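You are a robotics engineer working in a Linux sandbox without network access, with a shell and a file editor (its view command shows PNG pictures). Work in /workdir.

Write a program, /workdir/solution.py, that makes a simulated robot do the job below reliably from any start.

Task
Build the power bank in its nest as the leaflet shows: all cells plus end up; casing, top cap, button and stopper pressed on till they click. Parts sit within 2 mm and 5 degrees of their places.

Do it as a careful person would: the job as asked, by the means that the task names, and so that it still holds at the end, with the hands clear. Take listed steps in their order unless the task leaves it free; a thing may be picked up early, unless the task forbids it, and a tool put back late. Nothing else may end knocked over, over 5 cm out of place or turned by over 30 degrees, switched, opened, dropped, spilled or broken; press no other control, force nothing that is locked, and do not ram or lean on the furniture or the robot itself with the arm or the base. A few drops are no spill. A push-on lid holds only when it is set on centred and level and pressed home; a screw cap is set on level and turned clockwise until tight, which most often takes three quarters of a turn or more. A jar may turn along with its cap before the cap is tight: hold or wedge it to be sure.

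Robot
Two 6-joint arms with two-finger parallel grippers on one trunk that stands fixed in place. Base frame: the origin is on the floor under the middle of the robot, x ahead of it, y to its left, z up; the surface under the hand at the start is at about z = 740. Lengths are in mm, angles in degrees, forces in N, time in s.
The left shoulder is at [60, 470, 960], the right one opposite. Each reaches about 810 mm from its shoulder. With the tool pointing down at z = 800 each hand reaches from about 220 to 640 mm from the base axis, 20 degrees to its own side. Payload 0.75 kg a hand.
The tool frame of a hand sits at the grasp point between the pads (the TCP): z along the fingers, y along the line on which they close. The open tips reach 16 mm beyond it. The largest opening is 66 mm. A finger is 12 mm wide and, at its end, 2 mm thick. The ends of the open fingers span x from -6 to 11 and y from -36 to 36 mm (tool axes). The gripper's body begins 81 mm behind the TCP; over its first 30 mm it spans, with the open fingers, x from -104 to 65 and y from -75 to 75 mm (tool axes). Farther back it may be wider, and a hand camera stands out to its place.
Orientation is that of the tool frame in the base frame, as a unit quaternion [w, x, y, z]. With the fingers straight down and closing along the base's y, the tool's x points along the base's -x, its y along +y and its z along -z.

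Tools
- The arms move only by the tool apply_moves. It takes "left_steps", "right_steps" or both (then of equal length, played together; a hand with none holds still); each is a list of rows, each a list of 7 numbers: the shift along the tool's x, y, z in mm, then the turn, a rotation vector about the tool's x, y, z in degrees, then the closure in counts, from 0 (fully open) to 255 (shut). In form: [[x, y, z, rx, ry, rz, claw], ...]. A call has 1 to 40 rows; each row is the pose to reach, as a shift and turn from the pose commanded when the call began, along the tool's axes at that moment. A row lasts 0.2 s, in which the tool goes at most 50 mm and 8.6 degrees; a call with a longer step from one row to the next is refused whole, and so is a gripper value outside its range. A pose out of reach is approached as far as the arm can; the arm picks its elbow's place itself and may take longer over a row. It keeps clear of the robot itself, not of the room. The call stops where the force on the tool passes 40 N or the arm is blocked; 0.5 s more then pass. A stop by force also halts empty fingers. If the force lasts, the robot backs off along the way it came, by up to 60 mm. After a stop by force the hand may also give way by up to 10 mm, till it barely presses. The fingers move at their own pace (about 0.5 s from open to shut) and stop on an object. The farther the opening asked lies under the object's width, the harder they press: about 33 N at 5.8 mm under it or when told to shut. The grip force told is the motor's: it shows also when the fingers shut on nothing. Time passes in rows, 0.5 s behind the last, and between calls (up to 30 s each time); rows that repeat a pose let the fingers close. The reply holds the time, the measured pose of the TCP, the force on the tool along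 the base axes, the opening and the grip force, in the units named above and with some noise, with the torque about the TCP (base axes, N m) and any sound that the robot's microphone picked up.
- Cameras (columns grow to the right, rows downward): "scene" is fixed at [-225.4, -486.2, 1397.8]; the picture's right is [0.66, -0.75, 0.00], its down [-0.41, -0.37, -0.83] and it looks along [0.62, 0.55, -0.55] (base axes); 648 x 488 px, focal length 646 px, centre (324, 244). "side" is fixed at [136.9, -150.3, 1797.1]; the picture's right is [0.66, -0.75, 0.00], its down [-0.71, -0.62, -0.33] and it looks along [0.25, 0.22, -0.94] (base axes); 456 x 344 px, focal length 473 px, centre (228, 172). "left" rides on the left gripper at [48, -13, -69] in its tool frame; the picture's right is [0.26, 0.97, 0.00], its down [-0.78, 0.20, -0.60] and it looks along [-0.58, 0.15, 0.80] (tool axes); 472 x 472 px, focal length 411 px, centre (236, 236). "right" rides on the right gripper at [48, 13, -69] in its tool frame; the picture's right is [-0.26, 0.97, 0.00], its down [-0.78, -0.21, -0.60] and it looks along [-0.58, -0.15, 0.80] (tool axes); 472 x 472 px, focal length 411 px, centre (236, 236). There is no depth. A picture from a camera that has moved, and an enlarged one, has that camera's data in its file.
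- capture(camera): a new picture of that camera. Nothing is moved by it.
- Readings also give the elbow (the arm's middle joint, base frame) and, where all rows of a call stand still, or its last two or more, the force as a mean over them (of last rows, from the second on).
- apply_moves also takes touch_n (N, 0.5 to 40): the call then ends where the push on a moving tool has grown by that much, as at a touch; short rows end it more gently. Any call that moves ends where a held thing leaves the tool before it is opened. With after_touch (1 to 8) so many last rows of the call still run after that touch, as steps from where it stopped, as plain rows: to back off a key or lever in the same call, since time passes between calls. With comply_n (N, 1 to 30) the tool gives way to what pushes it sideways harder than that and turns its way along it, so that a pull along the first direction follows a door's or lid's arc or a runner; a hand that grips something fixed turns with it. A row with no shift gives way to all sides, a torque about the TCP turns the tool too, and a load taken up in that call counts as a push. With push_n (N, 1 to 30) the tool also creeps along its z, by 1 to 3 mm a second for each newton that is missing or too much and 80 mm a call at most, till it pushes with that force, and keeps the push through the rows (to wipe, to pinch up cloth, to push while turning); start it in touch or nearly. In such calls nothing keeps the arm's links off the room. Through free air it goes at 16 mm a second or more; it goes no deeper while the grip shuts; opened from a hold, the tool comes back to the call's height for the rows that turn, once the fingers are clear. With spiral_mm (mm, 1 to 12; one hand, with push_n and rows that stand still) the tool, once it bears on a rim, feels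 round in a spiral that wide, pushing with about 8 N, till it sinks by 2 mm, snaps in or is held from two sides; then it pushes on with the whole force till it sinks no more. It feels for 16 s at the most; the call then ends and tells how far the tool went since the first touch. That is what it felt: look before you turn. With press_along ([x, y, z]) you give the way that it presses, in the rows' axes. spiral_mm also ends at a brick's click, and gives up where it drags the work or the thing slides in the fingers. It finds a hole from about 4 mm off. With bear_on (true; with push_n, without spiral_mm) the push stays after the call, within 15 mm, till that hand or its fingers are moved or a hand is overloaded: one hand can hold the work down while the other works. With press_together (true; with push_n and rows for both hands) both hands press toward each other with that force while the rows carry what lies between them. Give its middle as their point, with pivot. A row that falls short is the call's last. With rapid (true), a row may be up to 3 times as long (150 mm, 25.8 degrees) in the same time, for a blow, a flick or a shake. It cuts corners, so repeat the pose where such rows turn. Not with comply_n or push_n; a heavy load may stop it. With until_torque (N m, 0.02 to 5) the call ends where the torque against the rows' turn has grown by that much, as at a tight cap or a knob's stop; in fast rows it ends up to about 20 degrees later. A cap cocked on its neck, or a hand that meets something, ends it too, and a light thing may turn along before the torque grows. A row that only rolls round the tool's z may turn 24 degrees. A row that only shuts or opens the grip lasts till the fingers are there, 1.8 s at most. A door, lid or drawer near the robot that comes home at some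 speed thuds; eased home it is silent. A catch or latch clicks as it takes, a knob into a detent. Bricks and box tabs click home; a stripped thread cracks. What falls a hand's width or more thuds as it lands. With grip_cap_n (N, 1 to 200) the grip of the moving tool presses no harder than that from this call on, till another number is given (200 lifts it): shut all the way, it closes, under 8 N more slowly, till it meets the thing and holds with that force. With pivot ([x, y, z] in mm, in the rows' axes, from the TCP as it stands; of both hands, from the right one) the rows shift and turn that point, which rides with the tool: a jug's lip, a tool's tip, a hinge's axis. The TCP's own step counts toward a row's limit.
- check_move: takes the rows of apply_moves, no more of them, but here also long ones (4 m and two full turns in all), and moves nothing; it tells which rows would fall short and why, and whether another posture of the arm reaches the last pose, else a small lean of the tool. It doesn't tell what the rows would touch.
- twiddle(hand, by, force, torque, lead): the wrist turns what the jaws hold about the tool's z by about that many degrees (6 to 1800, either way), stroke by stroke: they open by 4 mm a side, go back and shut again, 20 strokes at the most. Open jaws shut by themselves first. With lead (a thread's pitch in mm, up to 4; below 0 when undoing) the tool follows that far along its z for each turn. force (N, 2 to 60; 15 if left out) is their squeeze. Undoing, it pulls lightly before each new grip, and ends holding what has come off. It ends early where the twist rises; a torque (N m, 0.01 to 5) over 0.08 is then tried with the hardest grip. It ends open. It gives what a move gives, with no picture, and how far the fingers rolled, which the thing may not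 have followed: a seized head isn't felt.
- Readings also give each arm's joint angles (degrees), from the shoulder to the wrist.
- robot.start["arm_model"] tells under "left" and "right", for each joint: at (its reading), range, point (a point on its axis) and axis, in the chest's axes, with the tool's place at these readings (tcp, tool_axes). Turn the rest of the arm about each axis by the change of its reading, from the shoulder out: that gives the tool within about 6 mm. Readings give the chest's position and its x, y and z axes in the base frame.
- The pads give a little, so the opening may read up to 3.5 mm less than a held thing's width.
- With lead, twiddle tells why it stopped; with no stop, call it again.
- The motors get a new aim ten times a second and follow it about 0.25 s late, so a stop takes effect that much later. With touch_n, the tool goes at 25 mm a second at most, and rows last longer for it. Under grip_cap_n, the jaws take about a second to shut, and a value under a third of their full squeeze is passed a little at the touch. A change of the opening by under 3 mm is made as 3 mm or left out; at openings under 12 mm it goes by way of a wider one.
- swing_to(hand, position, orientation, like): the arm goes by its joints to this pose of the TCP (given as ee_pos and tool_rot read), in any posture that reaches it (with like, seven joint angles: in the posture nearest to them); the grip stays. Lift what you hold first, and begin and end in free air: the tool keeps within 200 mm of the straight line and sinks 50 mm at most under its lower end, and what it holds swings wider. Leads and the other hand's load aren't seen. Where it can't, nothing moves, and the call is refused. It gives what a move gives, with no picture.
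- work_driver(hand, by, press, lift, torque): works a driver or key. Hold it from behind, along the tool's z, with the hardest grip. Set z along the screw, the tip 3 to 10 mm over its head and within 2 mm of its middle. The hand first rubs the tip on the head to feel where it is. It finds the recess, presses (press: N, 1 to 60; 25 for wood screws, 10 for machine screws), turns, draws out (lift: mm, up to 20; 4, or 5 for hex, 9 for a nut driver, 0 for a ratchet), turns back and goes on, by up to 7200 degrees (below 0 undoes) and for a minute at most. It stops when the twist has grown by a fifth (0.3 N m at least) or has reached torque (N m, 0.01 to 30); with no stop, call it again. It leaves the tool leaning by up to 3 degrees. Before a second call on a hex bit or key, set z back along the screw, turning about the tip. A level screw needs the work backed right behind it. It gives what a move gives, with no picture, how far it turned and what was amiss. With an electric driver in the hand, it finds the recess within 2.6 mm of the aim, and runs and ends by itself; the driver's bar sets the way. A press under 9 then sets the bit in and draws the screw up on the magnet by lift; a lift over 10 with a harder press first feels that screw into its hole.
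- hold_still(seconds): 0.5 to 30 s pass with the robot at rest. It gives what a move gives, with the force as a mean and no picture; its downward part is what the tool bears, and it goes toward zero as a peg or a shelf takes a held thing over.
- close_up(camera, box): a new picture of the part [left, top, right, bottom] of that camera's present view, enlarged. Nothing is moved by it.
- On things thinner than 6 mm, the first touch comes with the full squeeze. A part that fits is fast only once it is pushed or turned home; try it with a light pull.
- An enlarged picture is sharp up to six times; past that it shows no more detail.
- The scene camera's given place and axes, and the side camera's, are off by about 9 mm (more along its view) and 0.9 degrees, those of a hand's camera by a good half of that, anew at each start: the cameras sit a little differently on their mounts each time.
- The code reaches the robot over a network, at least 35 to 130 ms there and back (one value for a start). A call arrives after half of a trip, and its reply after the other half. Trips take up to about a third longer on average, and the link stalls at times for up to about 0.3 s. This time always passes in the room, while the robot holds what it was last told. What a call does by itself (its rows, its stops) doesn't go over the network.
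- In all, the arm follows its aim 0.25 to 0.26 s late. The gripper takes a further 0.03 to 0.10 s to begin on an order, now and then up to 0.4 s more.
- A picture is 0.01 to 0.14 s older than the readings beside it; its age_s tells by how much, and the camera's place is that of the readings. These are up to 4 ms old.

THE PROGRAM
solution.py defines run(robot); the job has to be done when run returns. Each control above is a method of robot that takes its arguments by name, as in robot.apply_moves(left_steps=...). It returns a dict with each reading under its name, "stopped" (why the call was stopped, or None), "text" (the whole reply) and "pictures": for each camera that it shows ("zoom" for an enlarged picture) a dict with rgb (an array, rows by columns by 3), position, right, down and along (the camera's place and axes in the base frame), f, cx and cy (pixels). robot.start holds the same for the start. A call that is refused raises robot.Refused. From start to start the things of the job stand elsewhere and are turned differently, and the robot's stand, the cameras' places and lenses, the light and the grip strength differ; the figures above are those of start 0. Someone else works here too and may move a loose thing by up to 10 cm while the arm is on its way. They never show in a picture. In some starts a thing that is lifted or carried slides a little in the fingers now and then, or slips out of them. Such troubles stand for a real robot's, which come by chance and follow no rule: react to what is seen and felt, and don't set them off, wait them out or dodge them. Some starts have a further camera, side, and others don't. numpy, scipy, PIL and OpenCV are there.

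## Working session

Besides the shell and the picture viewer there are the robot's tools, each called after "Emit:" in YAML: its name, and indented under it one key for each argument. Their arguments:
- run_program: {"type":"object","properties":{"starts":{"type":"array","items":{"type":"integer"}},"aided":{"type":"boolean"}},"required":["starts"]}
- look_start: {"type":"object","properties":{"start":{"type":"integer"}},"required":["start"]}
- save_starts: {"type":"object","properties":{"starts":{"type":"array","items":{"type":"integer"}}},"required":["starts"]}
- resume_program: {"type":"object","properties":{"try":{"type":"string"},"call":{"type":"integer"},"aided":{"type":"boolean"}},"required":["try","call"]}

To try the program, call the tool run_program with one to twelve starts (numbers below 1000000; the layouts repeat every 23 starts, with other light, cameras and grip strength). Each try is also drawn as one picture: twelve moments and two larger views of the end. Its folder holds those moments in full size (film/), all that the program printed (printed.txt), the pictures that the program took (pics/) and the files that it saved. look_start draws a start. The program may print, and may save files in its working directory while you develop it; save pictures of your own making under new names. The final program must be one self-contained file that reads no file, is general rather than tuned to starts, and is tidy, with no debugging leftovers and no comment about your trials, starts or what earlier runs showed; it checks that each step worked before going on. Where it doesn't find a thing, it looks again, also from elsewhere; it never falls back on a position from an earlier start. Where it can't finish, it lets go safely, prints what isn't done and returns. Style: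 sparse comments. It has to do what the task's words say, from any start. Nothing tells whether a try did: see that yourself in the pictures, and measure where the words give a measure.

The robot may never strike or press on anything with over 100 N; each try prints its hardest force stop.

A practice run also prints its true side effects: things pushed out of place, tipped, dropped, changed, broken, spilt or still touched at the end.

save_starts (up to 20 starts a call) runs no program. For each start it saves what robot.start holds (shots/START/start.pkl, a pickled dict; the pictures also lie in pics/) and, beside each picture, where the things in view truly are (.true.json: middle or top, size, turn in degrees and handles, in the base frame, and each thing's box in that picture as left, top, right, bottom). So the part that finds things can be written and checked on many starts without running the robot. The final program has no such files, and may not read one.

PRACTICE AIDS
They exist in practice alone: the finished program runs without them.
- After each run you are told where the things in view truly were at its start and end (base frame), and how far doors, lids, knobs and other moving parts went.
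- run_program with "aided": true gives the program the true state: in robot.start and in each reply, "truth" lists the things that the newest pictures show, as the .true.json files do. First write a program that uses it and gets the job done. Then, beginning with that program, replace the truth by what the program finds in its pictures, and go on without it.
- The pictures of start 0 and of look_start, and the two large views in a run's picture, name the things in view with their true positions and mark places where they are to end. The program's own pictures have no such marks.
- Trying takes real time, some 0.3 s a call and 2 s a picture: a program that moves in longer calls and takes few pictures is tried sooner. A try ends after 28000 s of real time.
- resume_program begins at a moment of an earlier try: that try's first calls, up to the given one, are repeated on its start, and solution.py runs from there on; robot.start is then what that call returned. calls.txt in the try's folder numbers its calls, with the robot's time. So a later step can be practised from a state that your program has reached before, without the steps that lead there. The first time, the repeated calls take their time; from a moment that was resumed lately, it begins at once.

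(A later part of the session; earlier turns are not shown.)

```bash
cd /workdir; cat dev/hooks.py dev/guard.py; cat dev/lib.py; cat dev/sim.py; grep -n "class Shot" -A62 src/h_find.py
```

```text
# ------------------------------------------------ dev hooks
import pickle,time,sys,traceback,os,re,resource
np.set_printoptions(precision=2,suppress=True,linewidth=200)
_LOG=open('log.txt','w',buffering=1); _N=[0]; _TRUTH={}; _PIC=[0]; _T0=time.time(); _JOB=[None]; _SIM=[0]
_KIND={'bottom cap':'bottom cap','green contact plate':'green plate','black cell holder':'black holder','round cell':'cell','orange cell holder':'orange holder','red contact plate':'red plate','control board':'board','outer casing':'casing','top cap':'top cap','power button':'button','dust stopper':'stopper'}
def say(*a): print('[%d]'%_N[0],*a,file=_LOG)
class Spy:
    def __init__(s,r): s._r=r; s.start=r.start; s.Refused=r.Refused
    def __getattr__(s,name):
        f=getattr(s._r,name)
        def g(**kw):
            if os.path.exists('/workdir/STOP') or os.path.exists('STOP'): raise KeyboardInterrupt('stop file')
            try: r=f(**kw)
            finally: _N[0]+=1
            _SIM[0]=r.get('time',_SIM[0])
            if name in('capture','close_up'):
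                _TRUTH['now']=r.get('truth',[])
                if re.search('sound|click|thud',r['text']): say('PICTEXT',r['text'][-200:])
            else:
                h=[k[:-6] for k in kw if k.endswith('_steps')] or [kw.get('hand','left')]; o={k:v for k,v in kw.items() if not k.endswith('_steps') and name!='swing_to'}
                extra=[l for l in r['text'].split('\n') if not re.match(r'(time|left_|right_|chest|stops so far|(left|right) joints allow)',l) and l.strip()]
                for a in h[:1]:
                    print('   %d t%.0f %s n%d'%(_N[0],r['time'],a[0],len(kw.get(a+'_steps',[]))),r[a+'_ee_pos'],'F',r[a+'_contact_force'],'w',r[a+'_grip_width'],r[a+'_gripper_force'],o or '',*(['EXTRA',' | '.join(extra)] if extra else []),file=_LOG)
            return r
        return g
def truth_of(kind,X):
    c=[t for t in _TRUTH.get('now',[]) if _KIND.get(t['name'],t['name'])==kind]
    t=min(c,key=lambda t:norm(np.subtract(t['centre'],X)),default=None)
    return t and 'TRUE %s yaw %g tilt %g'%([int(c) for c in t['centre']],t['yaw'],t['tilt']) or ''
def told(T,mesh):
    return '%s yaw %.1f tilt %.1f'%(apply(T,(mesh.lo+mesh.hi)/2).round(1),np.degrees(np.arctan2(T[1,0],T[0,0])),angle(T[:3,2],EZ))
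def _wrap(cls,name,before=None,after=None):
    f=getattr(cls,name)
    def g(self,*a,**k):
        if before: before(self,*a,**k)
        r=f(self,*a,**k)
        if after: after(self,r,*a,**k)
        return r
    setattr(cls,name,g)
def _fit(tag,t,f): say(tag,t.kind,'s%.2f n%d'%(f.score,f.points),'moved',gap(f.T,t.T).round(1),told(f.T,t.mesh),truth_of(t.kind,t.middle()))
_wrap(Table,'locate',after=lambda s,f,t,*a,**k:_fit('locate',t,f))
_wrap(Fitting,'fit_group',after=lambda s,r,things,shots,cov:say('stack',len(things),things[-1].kind,len(shots),'s%.2f n%d'%(r[0].score,r[0].points),gap(r[0].T,r[1]).round(1)))
_wrap(Fitting,'look',after=lambda s,r:say('LOOK',s.thing.kind,'h',s.height().round(1),'off',(s.axes.T@(apply(s.arm.tool(),s.points())-apply(s.tool_at(0),s.points())).T)[:2,[0,-1]].round(1).tolist()))
_wrap(Fitting,'seen',after=lambda s,off:say('SEEN',s.thing.kind,'z',off[:,2].round(1),'xy',(off@s.axes)[[0,-1],:2].round(1).tolist(),truth_of(s.thing.kind,s.thing.middle())))
_wrap(Fitting,'enter',after=lambda s,r:say('ENTERED',s.thing.kind,s.gate.height,s.height().round(1),'low %.1f'%s.lowest()))
_wrap(Fitting,'lower',after=lambda s,r:say('LOWERED',s.thing.kind,s.height().round(1)))
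_wrap(Fitting,'press',after=lambda s,r,*a:say('PRESSED',s.thing.kind,s.clicked()))
_wrap(Fitting,'settle',before=lambda s,off:say('SETTLE',s.thing.kind))
_wrap(Fitting,'run',after=lambda s,r:say('BUILT',s.thing.kind,len(s.job.built),'sim %.0f real %.0f cpu %.0f mem %d'%(_SIM[0],time.time()-_T0,time.process_time(),resource.getrusage(0).ru_maxrss/1024)))
_wrap(Rig,'dip',before=lambda s,*a:say('DIP'))
_wrap(Table,'examine',after=lambda s,r,t:(t.kind in(*SMALL,'casing') or t.kind=='cell' and t.T[2,2]<.95) and say('EXAMINED',t.kind,told(t.T,t.mesh),truth_of(t.kind,t.middle())))
_wrap(Table,'check_poles',after=lambda s,r,t,sh:t.kind=='cell' and say('poles',r))
_wrap(Table,'take_stock',after=lambda s,r,sh:say('STOCK',len(s.loose),'; '.join('%s %s %.0f'%(t.kind,t.middle().round().astype(int),angle(t.T[:3,2],EZ)) for t in s.loose)))
_wrap(Table,'audit',after=lambda s,r:say('AUDIT',len(s.built)))
_wrap(Builder,'pick',before=lambda s,l:say('PICK',l.thing.kind,l.arm.name,'cost %.1f'%l.cost,'last' if l.last else 'ASIDE %s'%l.end[:3,3].round(),'at',apply(l.grasp.T,TIP).round(1),'z',l.grasp.T[:3,2].round(2),l.opening,l.release))
_wrap(Builder,'abandon',before=lambda s,a:say('ABANDON'))
_wrap(Builder,'put_down',before=lambda s,l:say('PUT',l.thing.kind))
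class _P(pickle.Pickler):
    def persistent_id(s,o):
        if isinstance(o,type) and globals().get(o.__name__) is o: return('c',o.__name__)
        if isinstance(o,Spy): return('r',)
        if isinstance(o,Mesh): return('m',next(k for k,v in SHAPES.items() if v is o))
        if isinstance(o,Step): return('s',STEPS.index(o))
        if isinstance(o,np.ndarray) and o.ndim==3 and o.size>2e5: return('z',)
def save(job):
    import gzip; os.makedirs('st',exist_ok=True)
    with gzip.open('st/%04d.pkl'%_N[0],'wb',1) as f: _P(f).dump(job)
def restore(robot,path):
    import gzip
    class U(pickle.Unpickler):
        def persistent_load(s,p): return {'c':lambda:globals()[p[1]],'r':lambda:robot,'m':lambda:SHAPES[p[1]],'s':lambda:STEPS[p[1]],'z':lambda:None}[p[0]]()
    job=_JOB[0]=U(gzip.open(path)).load(); _N[0]=int(path[-8:-4])
    if robot: job.rig.take(robot.start)
    for t in job.built: t.T=job.seat(t.step)
    return job
_advance=Builder.advance
def advance(self):
    save(self)
    try: _advance(self)
    except Exception as e:
        say('TROUBLE',repr(e),'in',[f.name for f in traceback.extract_tb(e.__traceback__) if f.name not in('g','advance')][-4:])
        if not isinstance(e,Trouble): say('BUG',traceback.format_exc())
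        _N.append(0)
        if len(_N)>MAXTROUBLE or not isinstance(e,Trouble) and len(_N)>3: raise KeyboardInterrupt('too many troubles')
        raise
Builder.advance=advance; MAXTROUBLE=12
def _keep(self,s,arm,X=None):
    os.makedirs('shots',exist_ok=True); job=_JOB[0]
    pickle.dump(dict(rgb=cv2.imencode('.png',s.rgb)[1],f=s.f,centre=s.centre,T=s.T,arm=arm.name,balance=s.balance,fingers=[[T for m,T in a.fingers()] for a in self.arms],truth=_TRUTH.get('now'),
        things=[(t.kind,t.T) for t in job.loose+job.built+job.furniture],load=[(a.load.kind,a.tool()@a.grasp) for a in self.arms if a.load]),open('shots/%04d.pkl'%_N[0],'wb'))
_wrap(Rig,'shot',after=_keep)
_wrap(Builder,'__init__',after=lambda s,r,robot:_JOB.__setitem__(0,s))
_run=run
def run(robot):
    _guard(LIMIT); robot=Spy(robot)
    try:
        if robot.start['time']>0:
            job=restore(robot,next(p for p in open('/workdir/dev/RESUME').read().split() if '_'+os.getcwd().split('_')[-1]+'/' in p)); job.build(); job.finish(); print(job.doubts,[s.kind for s in job.steps_left()])
        else: _run(robot)
    except KeyboardInterrupt as e: print('aborted',e)
    say('END',len(_JOB[0].built),'sim %.0f real %.0f'%(_SIM[0],time.time()-_T0))
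LIMIT=2200
import signal,os,threading,time as _time
def _guard(limit):
    def boom(*a): raise KeyboardInterrupt('watchdog')
    try: signal.signal(signal.SIGALRM,boom); signal.alarm(int(limit))
    except ValueError: print('no alarm')
    t=threading.Timer(limit+40,lambda:os._exit(3)); t.daemon=True; t.start()
import glob,pickle,time,sys,os,json
for _f in sorted(glob.glob('/workdir/src/*.py')): exec(compile(open(_f).read(),_f,'exec'))
np.set_printoptions(precision=2,suppress=True,linewidth=200)
def load(n): return pickle.load(open('/workdir/tmp/'+n+'.pkl','rb'))
def overlay(view,bodies,others=(),sc=2,g=0.6,crop=True,pad=15,size=None):
    X,u,n,st,_=visible_edges(view,list(bodies),list(others),1500)
    im=np.ascontiguousarray(view.rgb[...,::-1]); im=(255*(im/255.)**g).astype(np.uint8)
    lo=np.zeros(2,int)
    if crop and len(u):
        lo=np.maximum(u.min(0)-pad,0).astype(int); hi=np.minimum(u.max(0)+pad,view.size).astype(int); im=im[lo[1]:hi[1],lo[0]:hi[0]]
    if size: sc=size/max(im.shape[:2])
    im=cv2.resize(im,None,fx=sc,fy=sc,interpolation=cv2.INTER_CUBIC)
    if len(u):
        o,s=edge_candidates(view,u,n,st,3); ok=(s*np.exp(-.5*(o/.8)**2)).max(1)>.3
        for p,k in zip((u-lo)*sc,ok):
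            x,y=int(p[0]),int(p[1]); im[max(y-1,0):y+1,max(x-1,0):x+1]=(0,255,0) if k else (0,0,255)
    return im
def label(im,t): cv2.putText(im,t,(3,12),0,.45,(0,255,255),1); return im
def sheet(ims,cols,out='/workdir/tmp/m1.png'):
    rows=[]
    for i in range(0,len(ims),cols):
        r=ims[i:i+cols]; h=max(a.shape[0] for a in r)
        rows.append(np.hstack([np.pad(a,((0,h-a.shape[0]+2),(0,2),(0,0))) for a in r]))
    w=max(a.shape[1] for a in rows)
    cv2.imwrite(out,np.vstack([np.pad(a,((0,0),(0,w-a.shape[1]),(0,0))) for a in rows]))
def rectify(view,T,z,xr,yr,s,grid=5,g=0.6):
    u=(np.arange(xr[0]*s,xr[1]*s)+.5)/s; v=(np.arange(yr[1]*s,yr[0]*s,-1)-.5)/s
    X=apply(T,np.stack(np.broadcast_arrays(u[None],v[:,None],z),-1))
    q=(view.project(X)-.5).astype(np.float32)
    im=cv2.remap(np.ascontiguousarray(view.rgb[...,::-1]),q[...,0],q[...,1],cv2.INTER_CUBIC); im=(255*(im/255.)**g).astype(np.uint8); o=im.copy()
    for a in range(int(np.ceil(xr[0]/grid))*grid,int(xr[1]),grid):
        x=int((a-xr[0])*s); cv2.line(o,(x,0),(x,9999),(0,0,255),1); [cv2.putText(k,str(a),(x+1,10),0,.35,(255,0,0),1) for k in(im,o)]
    for a in range(int(np.ceil(yr[0]/grid))*grid,int(yr[1]),grid):
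        x=int((yr[1]-a)*s); cv2.line(o,(0,x),(9999,x),(0,0,255),1); [cv2.putText(k,str(a),(0,x-1),0,.35,(255,0,0),1) for k in(im,o)]
    return cv2.addWeighted(im,.75,o,.25,0)
I4=np.eye(4)
def survey(s):
    f=glob.glob('/workdir/runs/01[678]_start%d/survey.pkl'%s)[0]
    st,P,L=pickle.load(open(f,'rb'))
    for p in P: p['pic']['rgb']=cv2.imdecode(p['pic']['rgb'],1)
    return st,P
def shots_of(s):
    st,P=survey(s); A=[Arm(n,st) for n in('left','right')]; S=[]
    for p in P:
        k=int(p['arm']=='right'); A[k].q=p['q'][k]; A[k].width=p['w']; S.append(Shot(p['pic'],A[k])); S[-1].tag=p['tag']
    T={}
    for p in P:
        for t in p['truth']: T[(t['name'],tuple(t['centre']))]=t
    return A,S,list(T.values())
KIND={'bottom cap':'bottom cap','green contact plate':'green plate','black cell holder':'black holder','round cell':'cell','orange cell holder':'orange holder','red contact plate':'red plate','control board':'board','outer casing':'casing','top cap':'top cap','power button':'button','dust stopper':'stopper'}
def calibrated(s,verbose=False):
    A,S,T=shots_of(s)
    F=[(sh,sight_nest(sh)) for sh in S[:12]]; F=[x for x in F if x[1]]
    nest=Thing('nest',levelled(max(F,key=lambda x:x[1].score)[1].T,750))
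    G=[Sighting(sh,nest,f) for sh,f in F]; anch={nest:(nest.T,spread((100,100,.2),(.05,.05,20)))}
    calibrate(A,G,anch); sc=[]
    for sh in S[12:]:
        sh.place(); f=sight_nest(sh,nest); sc.append(f.score if f else 0)
        if f: G.append(Sighting(sh,nest,f)); calibrate(A,G,anch)
    for sh in S: sh.place()
    if verbose: print(s,'nest',nest.T[:2,3],'sc',np.array(sc),'misfit',np.array([g.misfit for g in G]).round(0))
    return A,S,T,nest,G,anch
def cached(s):
    f='/workdir/tmp/cal%d.pkl'%s
    A,S,T=shots_of(s)
    if not os.path.exists(f):
        A2,_,_,nest,G,anch=calibrated(s); pickle.dump(([(a.error,a.doubt) for a in A2],nest.T,nest.cov),open(f,'wb'))
    E,NT,NC=pickle.load(open(f,'rb'))
    for a,e in zip(A,E): a.error,a.doubt=e
    for sh in S: sh.place()
    return A,S,T,Thing('nest',NT,NC)
def layout(s):
    A,S,T,nest=cached(s)
    D=[Thing(k,X) for k,X in pickle.load(open('/workdir/tmp/det%d.pkl'%s,'rb'))]
    F=[d for d in D if d.kind not in KINDS]; L=[d for d in D if d.kind in KINDS]
    for p in L:
        t=min([t for t in T if KIND.get(t['name'])==p.kind],key=lambda t:norm(p.middle()-t['centre']))
        if p.kind in('button','stopper'): p.T=resting(p.mesh,about(2,t['yaw'])@about(0,t['tilt']),*p.middle()[:2],t['foot_top_z'][0])
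        if p.kind=='casing':
            p.T=max((p.T@centred(p.mesh)@pose(R=R)@inv(centred(p.mesh)) for R in KINDS['casing'].twins),key=lambda X:-X[2,1]+X[2,2]+about(2,t['yaw'])[:,0]@X[:3,0])
        if p.kind in('green plate','red plate','board'): p.T=levelled(p.T,753); F.append(Thing('riser',p.T))
    return A,S,T,nest,F,L
def rec(run,call):
    d=pickle.load(open(glob.glob('/workdir/runs/%s*/shots/%04d.pkl'%(run,call))[0],'rb'))
    v=Shot.__new__(Shot); v.rgb=cv2.imdecode(d['rgb'],1); v.f,v.centre,v.T=d['f'],d['centre'],d['T']; v.size=np.array(v.rgb.shape[1::-1]); v.soft=cv2.GaussianBlur(v.rgb.astype(np.float32),(0,0),0.7)
    F=[(m,T) for a in d['fingers'] for m,T in zip(FINGERS.values(),a)]; v.fingers=lambda:F; v.d=d; v.masks={}; v.balance=np.ones(3,np.float32)
    v.all=[(k,T) for k,T in d['things']+d['load']]
    v.near=lambda kind,X=None:min((T for k,T in v.all if k==kind),key=lambda T:norm(T[:3,3]-(X if X is not None else [T2 for k2,T2 in v.all if k2=='nest'][0][:3,3])))
    v.others=lambda T0:[(SHAPES[k],T) for k,T in v.all if T is not T0 and k not in('leaflet','box','narrow mat','riser') and norm(T[:3,3]-T0[:3,3])<130]
    return v
def wire(view,bodies,others,box,sc,g=.55):
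    """magnified crop with thin model edges"""
    X,u,n,st,_=visible_edges(view,list(bodies),list(others),6000)
    x0,y0,x1,y1=map(int,box); im=np.ascontiguousarray(view.rgb[max(y0,0):y1,max(x0,0):x1,::-1]); im=cv2.resize((255*(im/255.)**g).astype(np.uint8),None,fx=sc,fy=sc,interpolation=cv2.INTER_CUBIC)
    for p in (u-(max(x0,0),max(y0,0)))*sc: cv2.circle(im,(int(p[0]),int(p[1])),1,(0,0,255),-1)
    return im
# control-flow / planning test with ideal kinematics and no vision
exec(open('/workdir/dev/lib.py').read())
import traceback
s=int(sys.argv[1]); A,S,T,nest,F,L=layout(s); st=survey(s)[0]
ev=Evidence(S,nest); ev.furniture=[nest]+[f for f in F if f.kind not in('riser','nest')]; AREA=work_area(ev)
class R:
    class Refused(Exception): pass
    def __init__(s):
        s.start=st; s.r=dict(st,text="",left_gripper_force=9,right_gripper_force=9); s.T={}; s.n=0; s.t=0; s.p=0
        for h in('left','right'):
            q=s.r[h+'_tool_rot']; s.T[h]=pose(s.r[h+'_ee_pos'],Rotation.from_quat(q[1:]+q[:1]).as_matrix())
    def put(s,h,T):
        s.T[h]=T; q=Rotation.from_matrix(T[:3,:3]).as_quat(); s.r[h+'_ee_pos']=list(T[:3,3]); s.r[h+'_tool_rot']=[q[3],*q[:3]]
        j=solve_joints(np.array([60,470 if h=='left' else -470,960.]),T); assert np.isfinite(j).all()
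        s.r[h+'_joint angles']=list(np.insert(j*([-1,1,1,-1,1,-1] if h=='left' else 1),2,0))
    def swing_to(s,hand,position,orientation,like): s.put(hand,pose(position,Rotation.from_quat(np.roll(orientation,-1)).as_matrix())); return s.r
    def apply_moves(s,left_steps=None,right_steps=None,**kw):
        s.n+=1; s.r=dict(s.r,stopped=None); s.t+=.5+.2*len(left_steps or right_steps)
        for h,rows in(('left',left_steps),('right',right_steps)):
            if rows is None: continue
            rows=np.array(rows); assert 1<=len(rows)<=40 and np.isfinite(rows).all()
            Ts=np.r_[[np.eye(4)],pose(rows[:,:3],rot(rows[:,3:6]))]; D=inv(Ts[:-1])@Ts[1:]
            assert norm(D[:,:3,3]).max()<=50 and norm(rotvec(D[:,:3,:3])).max()<=8.6
            s.put(h,s.T[h]@Ts[-1]); s.r[h+'_grip_width']=np.interp(rows[-1,6],CLAW_COUNTS[::-1],CLAW_WIDTHS[::-1]) or W[0]
        return s.r
    def capture(s,camera): s.p+=1; return s.r
    def close_up(s,camera,box): s.p+=1; return dict(s.r,pictures={'zoom':s.r['pictures'][camera]})
W=[0]
Arm.lead=lambda s,q,w:q+0; Arm.learn=lambda s,w:0
def fi(s,views,group,guess,cov,*a,**k): s.T,s.score,s.points=guess,.7,300
Fit.__init__=fi; plus_sign=lambda *a:1; label_ink=lambda *a:1
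def bear(s,arm,T,p,f): s.clicks+=f>=15
Rig.bear=bear; Rig.rub=lambda *a:0
def sv(j):
    if j.nest: raise KeyboardInterrupt('resurvey')
    sh=j.sweep(); j.windows={x.arm:1-x.cover(x.fingers(),margin=4) for x in sh[:2]}; j.nest,j.area,j.loose=nest,AREA,L; j.furniture=[nest]+[f for f in F if f.kind!='nest']; j.fixed=height_map([t.body() for t in j.furniture])
Table.survey=sv
_e=Table.examine_small
def es(j,t): T=t.T; _e(j,t); t.T=T
Table.examine_small=es; outline_match=lambda *a:1
_p=Builder.pick; out=[]
def pk(j,l):
    W[0]=l.grasp.width; out.append('%s%s%s(%.0f)'%(l.thing.kind[:3]+l.thing.kind[-1],l.arm.name[0].upper(),'' if l.last else '*',l.cost)); _p(j,l)
Builder.pick=pk
_a=Builder.advance
def adv(j):
    try: _a(j)
    except Exception as e:
        out.append('!'+repr(e)+str([f.name for f in traceback.extract_tb(e.__traceback__)][-4:]))
        if not isinstance(e,Trouble): traceback.print_exc(); raise KeyboardInterrupt
        if sum(o[0]=='!' for o in out)>3: raise KeyboardInterrupt
        raise
Builder.advance=adv
r=R(); t=time.process_time()
try: run(r)
except KeyboardInterrupt as e: out.append('ABORT')
print(s,' '.join(out),'| calls',r.n,'sim %.0f'%r.t,'pics',r.p,'cpu %.0f'%(time.process_time()-t))
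11:class Shot(View):
12-    """A hand camera's picture, whose pose follows the arm's calibration."""
13-
14-    def __init__(self, picture, arm):
15-        super().__init__(picture)
16-        self.arm, self.q, self.width, self.masks = arm, arm.q, arm.width, {}
17-        self.place()
18-        some = self.soft[::4, ::4]
19-        h, s, v = cv2.split(cv2.cvtColor(some / 255, cv2.COLOR_RGB2HSV))
20-        table = (h > 180) & (h < 225) & (s > 0.18) & (s < 0.5) & (v > 0.3)
21-        if table.sum() > 300:
22-            arm.balance = TABLE_TONE / np.median(some[table], 0)
23-        self.balance = arm.balance.astype(np.float32)
24-
25-    def place(self):
26-        self.T = self.arm.tool(self.q) @ self.arm.lens()
27-
28-    def fingers(self):
29-        return [(mesh, self.arm.tool(self.q) @ pose((0, side * self.width / 2, 0))) for side, mesh in FINGERS.items()]
30-
31-    def mask(self, colour):
32-        if not self.masks:
33-            rgb = self.soft * self.balance
34-            h, s, v = cv2.split(cv2.cvtColor(rgb / 255, cv2.COLOR_RGB2HSV))
35-            found = {name: ((h - lo) % 360 < hi - lo) & (s > least) & (v > 0.12) for name, (lo, hi, least) in HUES.items()}
36-            logs = np.log((rgb + 2) / (TABLE_TONE + 2).astype(np.float32))
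37-            light, warmth = logs[..., 1], logs[..., 0] - logs[..., 2]
38-            found['black'] = (light < -0.45) & (((s < 0.25) & (warmth > 0.15)) | (light < -1.3))
39-            found['grey'] = (light > -0.6) & (light < 0.3) & (s < 0.2) & (warmth > 0.2) & (warmth + 0.3 * light < 0.46)
40-            found['bright'] = (light > 0) & (s < 0.2) & (warmth > 0.2)
41-            found['dark'] = (light < -0.5) & (s < 0.45)
42-            found['not table'] = (np.abs(warmth) > 0.2) | (light < -0.9)
43-            self.masks = {name: m.astype(np.uint8) for name, m in found.items()}
44-        return self.masks[colour]
45-
46-    def cover(self, bodies, paint=None, margin=2):
47-        """Where in the picture the bodies, or their faces of one paint, should show."""
48-        image = np.zeros(self.size[::-1], np.uint8)
49-        for mesh, T in bodies:
50-            tri = apply(inv(self.T) @ T, mesh.tri)
51-            front = (np.sum(np.cross(tri[:, 1], tri[:, 2]) * tri[:, 0], 1) < 0) & (tri[:, :, 2].min(1) > 3)
52-            corners = np.rint(self.pixels(tri) - 0.5).astype(np.int32)
53-            for k in np.argsort(mesh.tri[:, :, 2].mean(1)):
54-                if front[k]:
55-                    cv2.fillConvexPoly(image, corners[k], int(paint in (None, list(PAINT)[mesh.paint[k]])))
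56-        return cv2.dilate(image, np.ones((2 * margin + 1,) * 2, np.uint8))
57-
58-    @functools.cached_property
59-    def clear(self):
60-        """The pixels that look down at the table past the fingers."""
61-        u = np.stack(np.meshgrid(*(np.linspace(0, n, 30) for n in self.size)), -1)
62-        steep = cv2.resize((unit(self.rays(u)) @ -self.T[2, :3]).astype(np.float32), tuple(self.size)) > 0.45
63-        return steep.astype(np.uint8) * (1 - self.cover(self.fingers(), margin=8))
64-
65-
66-def nest_guesses(shot):
67-    """Poses of the nest that would explain a green or yellow stripe in the picture."""
68-    for colour, end in (('green', 1), ('yellow', -1)):
69-        for contour in cv2.findContours(shot.mask(colour), cv2.RETR_EXTERNAL, cv2.CHAIN_APPROX_NONE)[0]:
70-            if len(contour) < 30:
71-                continue
72-            (x, y), sides, turn = cv2.minAreaRect(shot.on_plane(contour[:, 0] + 0.5, TABLE + 6)[:, :2].astype(np.float32))
73-            if 33 < max(sides) < 56 and 4 < min(sides) < 12.5:
```

```bash
cd /workdir; ls runs | tail -20; for d in runs/032_*; do [ -d $d ] && echo "== $d" && grep -E "BUILT|TROUBLE|ABANDON|END" $d/log.txt | cut -c1-130 | awk '{ if ($2=="BUILT") printf "%s:%s%s ", $1,$3,$4; else printf "\n   %s\n", $0 }' | head -24; done; cat dev/seg.sh
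```

```text
029_start13
029_start22
030_start13
031_start20
032_start23
032_start24
032_start28
032_start30
032_start32
032_start36
032_start40
032_start43
033_start1000
033_start1001
033_start46
033_start48
033_start49
033_start50
033_start56
033_start57
== runs/032_start23
[89]:bottomcap [130]:greenplate [174]:blackholder [205]:cell4 [240]:cell5 [266]:cell6 [304]:cell7 [359]:cell8 [389]:orangeholder [423]:redplate 
   [545] TROUBLE Trouble('the board does not go in') in ['deliver', 'run', 'put_in', 'enter']

   [652] TROUBLE Trouble('the board does not go in') in ['deliver', 'run', 'put_in', 'enter']

   [654] ABANDON
[736]:board11 
   [767] TROUBLE Trouble('the arm was stopped: stopped in row 2 (left hand): the force on the tool passed its limit at 46 N (the read

   [781] TROUBLE Trouble('the arm was stopped: stopped in row 3 (left hand): the force on the tool passed its limit at 45 N (the read

   [795] TROUBLE Trouble('the arm was stopped: stopped in row 2 (left hand): the force on the tool passed its limit at 40 N (the read

   [809] TROUBLE Trouble('the arm was stopped: stopped in row 2 (left hand): the force on the tool passed its limit at 45 N (the read

   [822] TROUBLE Trouble('the arm was stopped: stopped in row 3 (left hand): the force on the tool passed its limit at 40 N (the read

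   [836] TROUBLE Trouble('the arm was stopped: stopped in row 2 (left hand): the force on the tool passed its limit at 46 N (the read

   [852] TROUBLE Trouble('the arm was stopped: stopped in row 2 (left hand): the force on the tool passed its limit at 42 N (the read

   [868] TROUBLE Trouble('the arm was stopped: stopped in row 2 (left hand): the force on the tool passed its limit at 42 N (the read

   [891] TROUBLE Trouble('the casing is not seen in the hand') in ['deliver', 'put_down', 'sight_load']
== runs/032_start24
[105]:bottomcap 
   [196] TROUBLE Trouble('the green plate is not in its seat') in ['deliver', 'run', 'put_in', 'check']

   [199] TROUBLE Lost('the green plate is not where it was') in ['choose', 'lose']

   [222] TROUBLE Lost('the green plate is not where it was') in ['choose', 'lose']

   [245] TROUBLE Lost('the green plate is not where it was') in ['choose', 'lose']

   [281] TROUBLE Lost('the green plate is not where it was') in ['pick', 'lose']

   [306] TROUBLE Lost('the green plate is not where it was') in ['pick', 'lose']

   [331] TROUBLE Lost('the green plate is not where it was') in ['pick', 'lose']

   [354] TROUBLE Lost('no green plate is in sight') in ['choose']

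   [392] TROUBLE Lost('the green plate is not where it was') in ['pick', 'lose']

   [419] TROUBLE Lost('the green plate is not where it was') in ['pick', 'lose']

   [456] TROUBLE Lost('the green plate is not where it was') in ['pick', 'lose']

   [480] TROUBLE Lost('no green plate is in sight') in ['choose']
== runs/032_start28

   [54] TROUBLE Lost('the button is not where it was') in ['examine', 'examine_small', 'lose']

   [98] TROUBLE Lost('the bottom cap is not where it was') in ['pick', 'lose']
[151]:bottomcap [191]:greenplate [262]:blackholder 
   [285] TROUBLE Trouble('the cell is upside down') in ['deliver', 'run', 'put_in', 'approach']
[325]:cell4 [359]:cell5 [395]:cell6 [425]:cell7 [453]:cell8 [492]:orangeholder [530]:redplate 
   [651] TROUBLE Trouble('the board does not go in') in ['deliver', 'run', 'put_in', 'enter']

   [653] ABANDON

   [814] TROUBLE Trouble('the board does not go in') in ['deliver', 'run', 'put_in', 'enter']

   [816] ABANDON

   [855] TROUBLE Trouble('the arm was stopped: stopped in row 2 (left hand): the held thing left the tool; the commanded pose is now 

   [857] ABANDON

   [896] TROUBLE Lost('the board is not where it was') in ['pick', 'lose']
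[950]:board11 [1029]:casing12 
   [1230] TROUBLE Trouble('the top cap does not go in') in ['deliver', 'run', 'put_in', 'enter']

   [1417] TROUBLE Trouble('the top cap does not go in') in ['deliver', 'run', 'put_in', 'enter']
== runs/032_start30
[87]:bottomcap [117]:greenplate [147]:blackholder [174]:cell4 [201]:cell5 [236]:cell6 [264]:cell7 [313]:cell8 [343]:orangeholder [373]:redplate 
   [470] TROUBLE Trouble('the board does not go in') in ['deliver', 'run', 'put_in', 'enter']

   [472] ABANDON

   [516] TROUBLE Trouble('the nest cannot be watched') in ['run', 'put_in', 'approach', 'watch']

   [522] TROUBLE Trouble('the nest cannot be watched') in ['run', 'put_in', 'approach', 'watch']

   [546] TROUBLE Trouble('the nest cannot be watched') in ['run', 'put_in', 'approach', 'watch']

   [552] TROUBLE Trouble('the nest cannot be watched') in ['run', 'put_in', 'approach', 'watch']

   [575] TROUBLE Trouble('the nest cannot be watched') in ['run', 'put_in', 'approach', 'watch']

   [581] TROUBLE Trouble('the nest cannot be watched') in ['run', 'put_in', 'approach', 'watch']

   [606] TROUBLE Trouble('the nest cannot be watched') in ['run', 'put_in', 'approach', 'watch']

   [612] TROUBLE Trouble('the nest cannot be watched') in ['run', 'put_in', 'approach', 'watch']

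   [637] TROUBLE Trouble('the nest cannot be watched') in ['run', 'put_in', 'approach', 'watch']

   [643] TROUBLE Trouble('the nest cannot be watched') in ['run', 'put_in', 'approach', 'watch']
== runs/032_start32
[92]:bottomcap [148]:greenplate [180]:blackholder [214]:cell4 [247]:cell5 
   [269] TROUBLE Trouble('the cell is upside down') in ['deliver', 'run', 'put_in', 'approach']

   [271] ABANDON
[332]:cell6 [375]:cell7 [408]:cell8 [449]:orangeholder [541]:redplate 
   [663] TROUBLE Trouble('the board does not go in') in ['deliver', 'run', 'put_in', 'enter']

   [665] ABANDON

   [693] TROUBLE Lost('the board is not where it was') in ['choose', 'lose']

   [729] TROUBLE Lost('the board is not where it was') in ['pick', 'lose']

   [763] TROUBLE Lost('the board is not where it was') in ['pick', 'lose']

   [805] TROUBLE Lost('the board is not where it was') in ['pick', 'lose']

   [829] TROUBLE Lost('the board is not where it was') in ['choose', 'lose']

   [872] TROUBLE Lost('the board is not where it was') in ['pick', 'lose']

   [907] TROUBLE Lost('the board is not where it was') in ['pick', 'lose']

   [950] TROUBLE Lost('the orange holder is not in its place') in ['put_in', 'approach', 'look', 'sight_guides']
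== runs/032_start36
[83]:bottomcap [119]:greenplate [158]:blackholder [185]:cell4 [212]:cell5 [244]:cell6 [283]:cell7 
   [327] TROUBLE Trouble('the cell jams') in ['deliver', 'run', 'put_in', 'lower']

   [332] TROUBLE Lost('the bottom cap is not in its place') in ['run', 'put_in', 'approach', 'sight_guides']

   [377] TROUBLE Lost('the cell is not where it was') in ['pick', 'lose']

   [423] TROUBLE Lost('the cell is not where it was') in ['pick', 'lose']

   [454] TROUBLE Lost('the cell is not where it was') in ['pick', 'lose']

   [481] TROUBLE Lost('no bottom cap is in sight') in ['choose']

   [500] TROUBLE Lost('no bottom cap is in sight') in ['choose']

   [519] TROUBLE Lost('no bottom cap is in sight') in ['choose']

   [547] TROUBLE Lost('the black holder is not where it was') in ['pick', 'lose']

   [573] TROUBLE Lost('no bottom cap is in sight') in ['choose']

   [592] TROUBLE Lost('no bottom cap is in sight') in ['choose']

   [611] TROUBLE Lost('no bottom cap is in sight') in ['choose']
== runs/032_start40
[94]:bottomcap [130]:greenplate [171]:blackholder [203]:cell4 [253]:cell5 [283]:cell6 [313]:cell7 [347]:cell8 [374]:orangeholder 
   [501] TROUBLE Trouble('the red plate does not go in') in ['deliver', 'run', 'put_in', 'enter']

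   [503] ABANDON
[578]:redplate 
   [677] TROUBLE Trouble('the board does not go in') in ['deliver', 'run', 'put_in', 'enter']

   [679] ABANDON

   [720] TROUBLE Lost('the board is not where it was') in ['pick', 'lose']

   [743] TROUBLE Lost('the board is not where it was') in ['choose', 'lose']

   [783] TROUBLE Trouble('the arm was stopped: stopped in row 3 (left hand): the held thing left the tool; the commanded pose is now 

   [785] TROUBLE Lost('the board has slipped out') in ['deliver']

   [826] TROUBLE Lost('the board is not where it was') in ['pick', 'lose']

   [865] TROUBLE Lost('the board is not where it was') in ['pick', 'lose']

   [888] TROUBLE Lost('the board is not where it was') in ['choose', 'lose']

   [911] TROUBLE Lost('no board is in sight') in ['choose']
== runs/032_start43

   [1730] END 0 sim 3208 real 4500
#!/bin/bash
# seg.sh RUN START FROM TO [all]
awk -v a=$3 -v b=$4 -v all=$5 '{n=$1; gsub(/[\[\]]/,"",n); if(n+0>=a && n+0<=b && (all!="" || $1 ~ /^\[/)) print}' /workdir/runs/$1_start$2/log.txt | sed 's/  */ /g' | cut -c1-${W:-170}
```

```bash
cd /workdir; dev/seg.sh 032 28 1030 1110 | head -70; ls runs/032_start28/shots | wc -l; ls runs/032_start28/st | head -60 | tr '\n' ' '
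```

```text
[1032] locate top cap s0.75 n421 moved [-0.6 -0.3 0.7 0.1 0.2 0.3] [377.3 -67.8 751.6] yaw 158.6 tilt 0.6 TRUE [374, -65, 751] yaw 159 tilt 0
[1032] locate top cap s0.53 n419 moved [ -0.6 -0.3 0.8 -1.4 0.7 -179.7] [377.3 -67.8 751.7] yaw -21.3 tilt 0.7 TRUE [374, -65, 751] yaw 159 tilt 0
[1045] locate top cap s0.68 n270 moved [ 0.4 -0.4 -0.2 -0.5 -0.5 -1.6] [383.3 -71. 782.7] yaw 159.3 tilt 2.7 TRUE [379, -68, 783] yaw 159 tilt 2
[1048] locate top cap s0.74 n228 moved [-0.1 -0.1 -0. 0.1 0.3 0.1] [519.9 62.9 875.8] yaw -90.1 tilt 1.2 TRUE [516, 65, 876] yaw -90 tilt 1
[1048] stack 13 casing 1 s0.59 n61 [-0.5 0.6 -0. -0. -0. -0.2]
[1048] stack 1 casing 1 s0.85 n136 [-0.1 -0. -0. -0. -0. -0. ]
[1053] stack 13 casing 1 s0.44 n336 [ 0. -0.4 -0.2 -0.1 -0.1 0. ]
[1053] stack 1 casing 1 s0.52 n298 [-0.3 0. -0. 0. 0.1 -0. ]
[1053] stack 1 casing 2 s0.53 n297 [-0. 0. -0. 0.1 0. -0. ]
[1053] locate top cap s0.62 n511 moved [-0.1 -0. 0.1 -0.2 0.9 0. ] [494.9 70.6 851.9] yaw -90.3 tilt 0.6 TRUE [491, 73, 852] yaw -90 tilt 0
[1053] LOOK top cap h [15.8 15.6 16.5 16.2] off [[2.1, 2.1], [1.3, 1.6]]
[1064] DIP
[1072] stack 1 casing 2 s0.59 n262 [ 1.1 -0.9 -0.1 0.1 0.2 0.2]
[1072] locate top cap s0.65 n479 moved [-0. 0.1 0.5 1. 0.1 0.4] [492. 70.4 841.4] yaw -90.0 tilt 0.9 TRUE [488, 73, 842] yaw -90 tilt 0
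[1072] LOOK top cap h [6.1 5.7 5.5 5.1] off [[1.4, 1.3], [-2.7, -2.4]]
[1075] stack 1 casing 2 s0.45 n358 [ 0. -0.2 -0.5 -0. 0.3 0. ]
[1075] locate top cap s0.55 n499 moved [ 0.1 -0.1 0.7 0. -0.1 -0.1] [494. 69.9 854.9] yaw -90.2 tilt 0.9 TRUE [490, 73, 855] yaw -90 tilt 0
[1075] LOOK top cap h [19.7 19.3 18.9 18.5] off [[1.7, 1.7], [-0.6, -0.6]]
[1086] DIP
[1094] stack 1 casing 2 s0.61 n404 [-0.9 0.3 0.1 0. -0.2 -0. ]
[1094] locate top cap s0.56 n504 moved [-0.3 0.3 -0.5 0.8 0.2 0.5] [499.7 64.6 841.5] yaw -90.1 tilt 0.2 TRUE [496, 67, 841] yaw -90 tilt 0
[1094] LOOK top cap h [5.9 5.8 5.7 5.6] off [[7.3, 7.2], [5.9, 6.2]]
[1097] stack 1 casing 2 s0.54 n509 [0.2 0. 0.1 0.2 0. 0.2]
[1097] locate top cap s0.55 n502 moved [ 0.1 0. 0.3 0. -0. -0.1] [502.1 65.5 854.5] yaw -90.2 tilt 0.4 TRUE [498, 68, 854] yaw -90 tilt 0
[1097] LOOK top cap h [19.1 19. 18.4 18.3] off [[6.4, 6.4], [8.5, 8.2]]
[1108] DIP
445
0000.pkl 0042.pkl 0047.pkl 0049.pkl 0054.pkl 0073.pkl 0081.pkl 0090.pkl 0094.pkl 0098.pkl 0117.pkl 0122.pkl 0129.pkl 0151.pkl 0160.pkl 0191.pkl 0201.pkl 0262.pkl 0275.pkl 0285.pkl 0295.pkl 0298.pkl 0306.pkl 0325.pkl 0334.pkl 0359.pkl 0368.pkl 0395.pkl 0404.pkl 0425.pkl 0427.pkl 0435.pkl 0453.pkl 0461.pkl 0492.pkl 0501.pkl 0530.pkl 0539.pkl 0651.pkl 0658.pkl 0681.pkl 0690.pkl 0814.pkl 0821.pkl 0844.pkl 0854.pkl 0855.pkl 0861.pkl 0884.pkl 0896.pkl 0919.pkl 0929.pkl 0950.pkl 0960.pkl 0969.pkl 0982.pkl 1029.pkl 1043.pkl 1230.pkl 1417.pkl 
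```

```bash
cd /workdir; grep -n "def levelled" -A8 src/*.py | head -12; grep -n "def fit_part" -A14 src/*.py; grep -n "def plus_sign" -A32 src/h_find.py; cat src/e_kin.py; cat dev/st.py dev/v2.py
```

```text
src/h_find.py:91:def levelled(T, z):
src/h_find.py-92-    return pose((*T[:2, 3], z), about(2, np.degrees(np.arctan2(T[1, 0], T[0, 0]))))
src/h_find.py-93-
src/h_find.py-94-
src/h_find.py-95-GRID, ORIGIN, EXTENT = 2.0, np.array([180.0, -640.0]), (370, 650)
src/h_find.py-96-GRID_POINTS = ORIGIN + GRID * np.stack(np.indices(EXTENT), -1)
src/h_find.py-97-
src/h_find.py-98-
src/h_find.py-99-def cell_of(X):
src/h_find.py:220:def fit_part(shots, mesh, T, cov, others=(), **options):
src/h_find.py-221-    """A fit about the body's middle, so that doubt about its turn does not move it."""
src/h_find.py-222-    M = centred(mesh)
src/h_find.py-223-    fit = Fit(shots, [(mesh, inv(M))], T @ M, cov, others, **options)
src/h_find.py-224-    fit.T = fit.T @ inv(M)
src/h_find.py-225-    return fit
src/h_find.py-226-
src/h_find.py-227-
src/h_find.py-228-def slices_of(mesh, rest, floor):
src/h_find.py-229-    """Level outlines of a resting part: its top face, or two cuts through a tall one."""
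src/h_find.py-230-    X = apply(resting(mesh, rest, 500, 0, floor), mesh.skin)
src/h_find.py-231-    heights = height_map([(mesh, resting(mesh, rest, 500, 0, floor))], 0)
src/h_find.py-232-    tall = X[:, 2].max() - floor
src/h_find.py-233-    cuts = [(floor + tall * k, tall / 8) for k in (0.3, 0.85)] if tall > 35 else [(np.median(heights[heights > 0]), 99)]
src/h_find.py-234-    return [(z, cv2.convexHull((X[np.abs(X[:, 2] - z) < reach, :2] - (500, 0)).astype(np.float32))[:, 0]) for z, reach in cuts]
304:def plus_sign(shots, cell, others):
305-    """Above 0 if the cell's ends look as its pose says (a nub at plus, a plain disc at minus), below if swapped."""
306-    votes = 0.0
307-    for shot, (T, sign) in itertools.product(shots, ((cell.T, 1), (cell.turned(OVER), -1))):
308-        rings = apply(T, [circle(d, 64.8, n=16) for d in np.arange(5, 11.3, 0.7)])
309-        facing = unit(shot.T[:3, 3] - rings[0, 0]) @ T[:3, 2]
310-        shown = shows(shot, others, rings.reshape(-1, 3)).reshape(-1, 16).all(0)
311-        if facing > 0.35 and shown.sum() >= 6:
312-            tones = brightness(shot, rings[:, shown])
313-            relief = np.median(np.ptp(np.diff(tones, axis=0), axis=0))
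314-            glare = np.median(tones) > tone(235)
315-            votes += sign * min(facing / 0.6, 1) * shown.mean() * np.clip(2 * np.log(relief / 0.029 + 1e-3), 0 if glare else -1, 2)
316-    return votes
317-
318-
319-def label_ink(shot, T):
320-    """How much print a casing at T shows where the large line of its label belongs."""
321-    x, z = np.meshgrid(np.arange(-36, 36, 0.5), np.arange(-22, 22, 0.5))
322-    X = apply(T, np.stack([x, np.full(x.shape, -14.2), 41 + z], -1))
323-    if unit(shot.T[:3, 3] - X[0, 0]) @ T[:3, 1] > -0.2:
324-        return 0.0
325-    tones = brightness(shot, X).astype(np.float32)
326-    ink = np.abs(cv2.GaussianBlur(tones, (0, 0), 1) - cv2.GaussianBlur(tones, (0, 0), 8))
327-    return ink[(np.abs(x) < 24) & (np.abs(z - 6) < 4.5)].mean() / np.median(ink[np.abs(z) > 15])
328-
329-
330-def outline_match(shot, thing, T, others, alike):
331-    """How well the thing at T covers just its colour in an enlarged shot; alike marks other things of that colour."""
332-    u = np.stack(np.meshgrid(*(np.linspace(1, n - 2, 70) for n in shot.size)), -1).reshape(-1, 2)
333-    at = tuple(u.astype(int).T[::-1])
334-    own = cast(shot, [(thing.mesh, T), *others, *shot.fingers()], u)[1] == 0
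335-    colour, counts = shot.mask(KINDS[thing.kind].colour)[at] > 0, alike[at] == 0
336-    return (own & colour & counts).sum() / max(((own | colour) & counts).sum(), 1)

# ---------------------------------------------------------------- arm kinematics

UPPER, UPPER_LEAN, FOREARM, HAND = 305.9, 11.25, 300.0, 199.7
FLANGE = np.array([[0.0, 0, 1], [0, 1, 0], [-1, 0, 0]])
LOWER_LIMIT = np.array([-100.0, -60, 8, -170, 12, -171])
UPPER_LIMIT = np.array([100.0, 68.5, 165, 170, 122, 171])


def chain(shoulder, q):
    """Tool pose, and a point and the axis of each joint, for joint angles q (..., 6)."""
    q = np.moveaxis(np.asarray(q, float), -1, 0)
    base = about(2, q[0])
    elbow = shoulder + UPPER * (base @ about(1, q[1] + UPPER_LEAN))[..., 2]
    fore = base @ about(1, q[1] + q[2] - 90)
    wrist = elbow + FOREARM * fore[..., 0]
    rolled = fore @ about(0, q[3])
    R = rolled @ about(1, q[4]) @ about(0, q[5]) @ FLANGE
    points = np.stack(np.broadcast_arrays(shoulder, shoulder, elbow, wrist, wrist, wrist), -2)
    axes = np.stack([base[..., 2], base[..., 1], base[..., 1], fore[..., 0], rolled[..., 1], R[..., 2]], -2)
    return pose(wrist + HAND * R[..., 2], R), points, axes


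def solve_joints(shoulder, T):
    """Joint angles for tool poses T (..., 4, 4), elbow up; nan where the arm is too short."""
    w = T[..., :3, 3] - HAND * T[..., :3, 2] - shoulder
    r = norm(w)
    with np.errstate(invalid='ignore'):
        lift = np.degrees(np.arccos((UPPER ** 2 + r ** 2 - FOREARM ** 2) / (2 * UPPER * r)))
        bend = np.degrees(np.arccos((r ** 2 - UPPER ** 2 - FOREARM ** 2) / (2 * UPPER * FOREARM)))
    q0 = np.degrees(np.arctan2(w[..., 1], w[..., 0]))
    q1 = np.degrees(np.arccos(w[..., 2] / r)) - lift - UPPER_LEAN
    q2 = bend + UPPER_LEAN
    M = np.swapaxes(about(2, q0) @ about(1, q1 + q2 - 90), -1, -2) @ T[..., :3, :3] @ FLANGE.T
    wrist = np.degrees([np.arctan2(M[..., 1, 0], -M[..., 2, 0]), np.arccos(np.clip(M[..., 0, 0], -1, 1)),
                        np.arctan2(M[..., 0, 1], M[..., 0, 2])])
    return np.stack([q0, q1, q2, *wrist], -1)

exec(open('/workdir/dev/lib.py').read())
import gzip
class _G(dict):
    pass
def restore(path):
    class U(pickle.Unpickler):
        def persistent_load(s,p): return {'c':lambda:globals()[p[1]],'r':lambda:None,'m':lambda:SHAPES[p[1]],'s':lambda:STEPS[p[1]],'z':lambda:None}[p[0]]()
    return U(gzip.open(path)).load()
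import sys; sys.path.insert(0,'/workdir/dev')
from lib import *
# overlay of everything near the nest
run=sys.argv[1]; calls=[int(c) for c in sys.argv[2].split(',')]; size=int(sys.argv[3]); ims=[]
for c in calls:
    v=rec(run,c); N=v.near('nest'); 
    B=[(SHAPES[k],T) for k,T in v.all if k in (*KINDS,'nest') and norm((T[:3,3]-N[:3,3])[:2])<62]
    ims.append(label(overlay(v,B,v.fingers(),size=size,pad=25),'%d %s'%(c,v.d['arm'])))
sheet(ims,int(sys.argv[4]) if len(sys.argv)>4 else 2)
```

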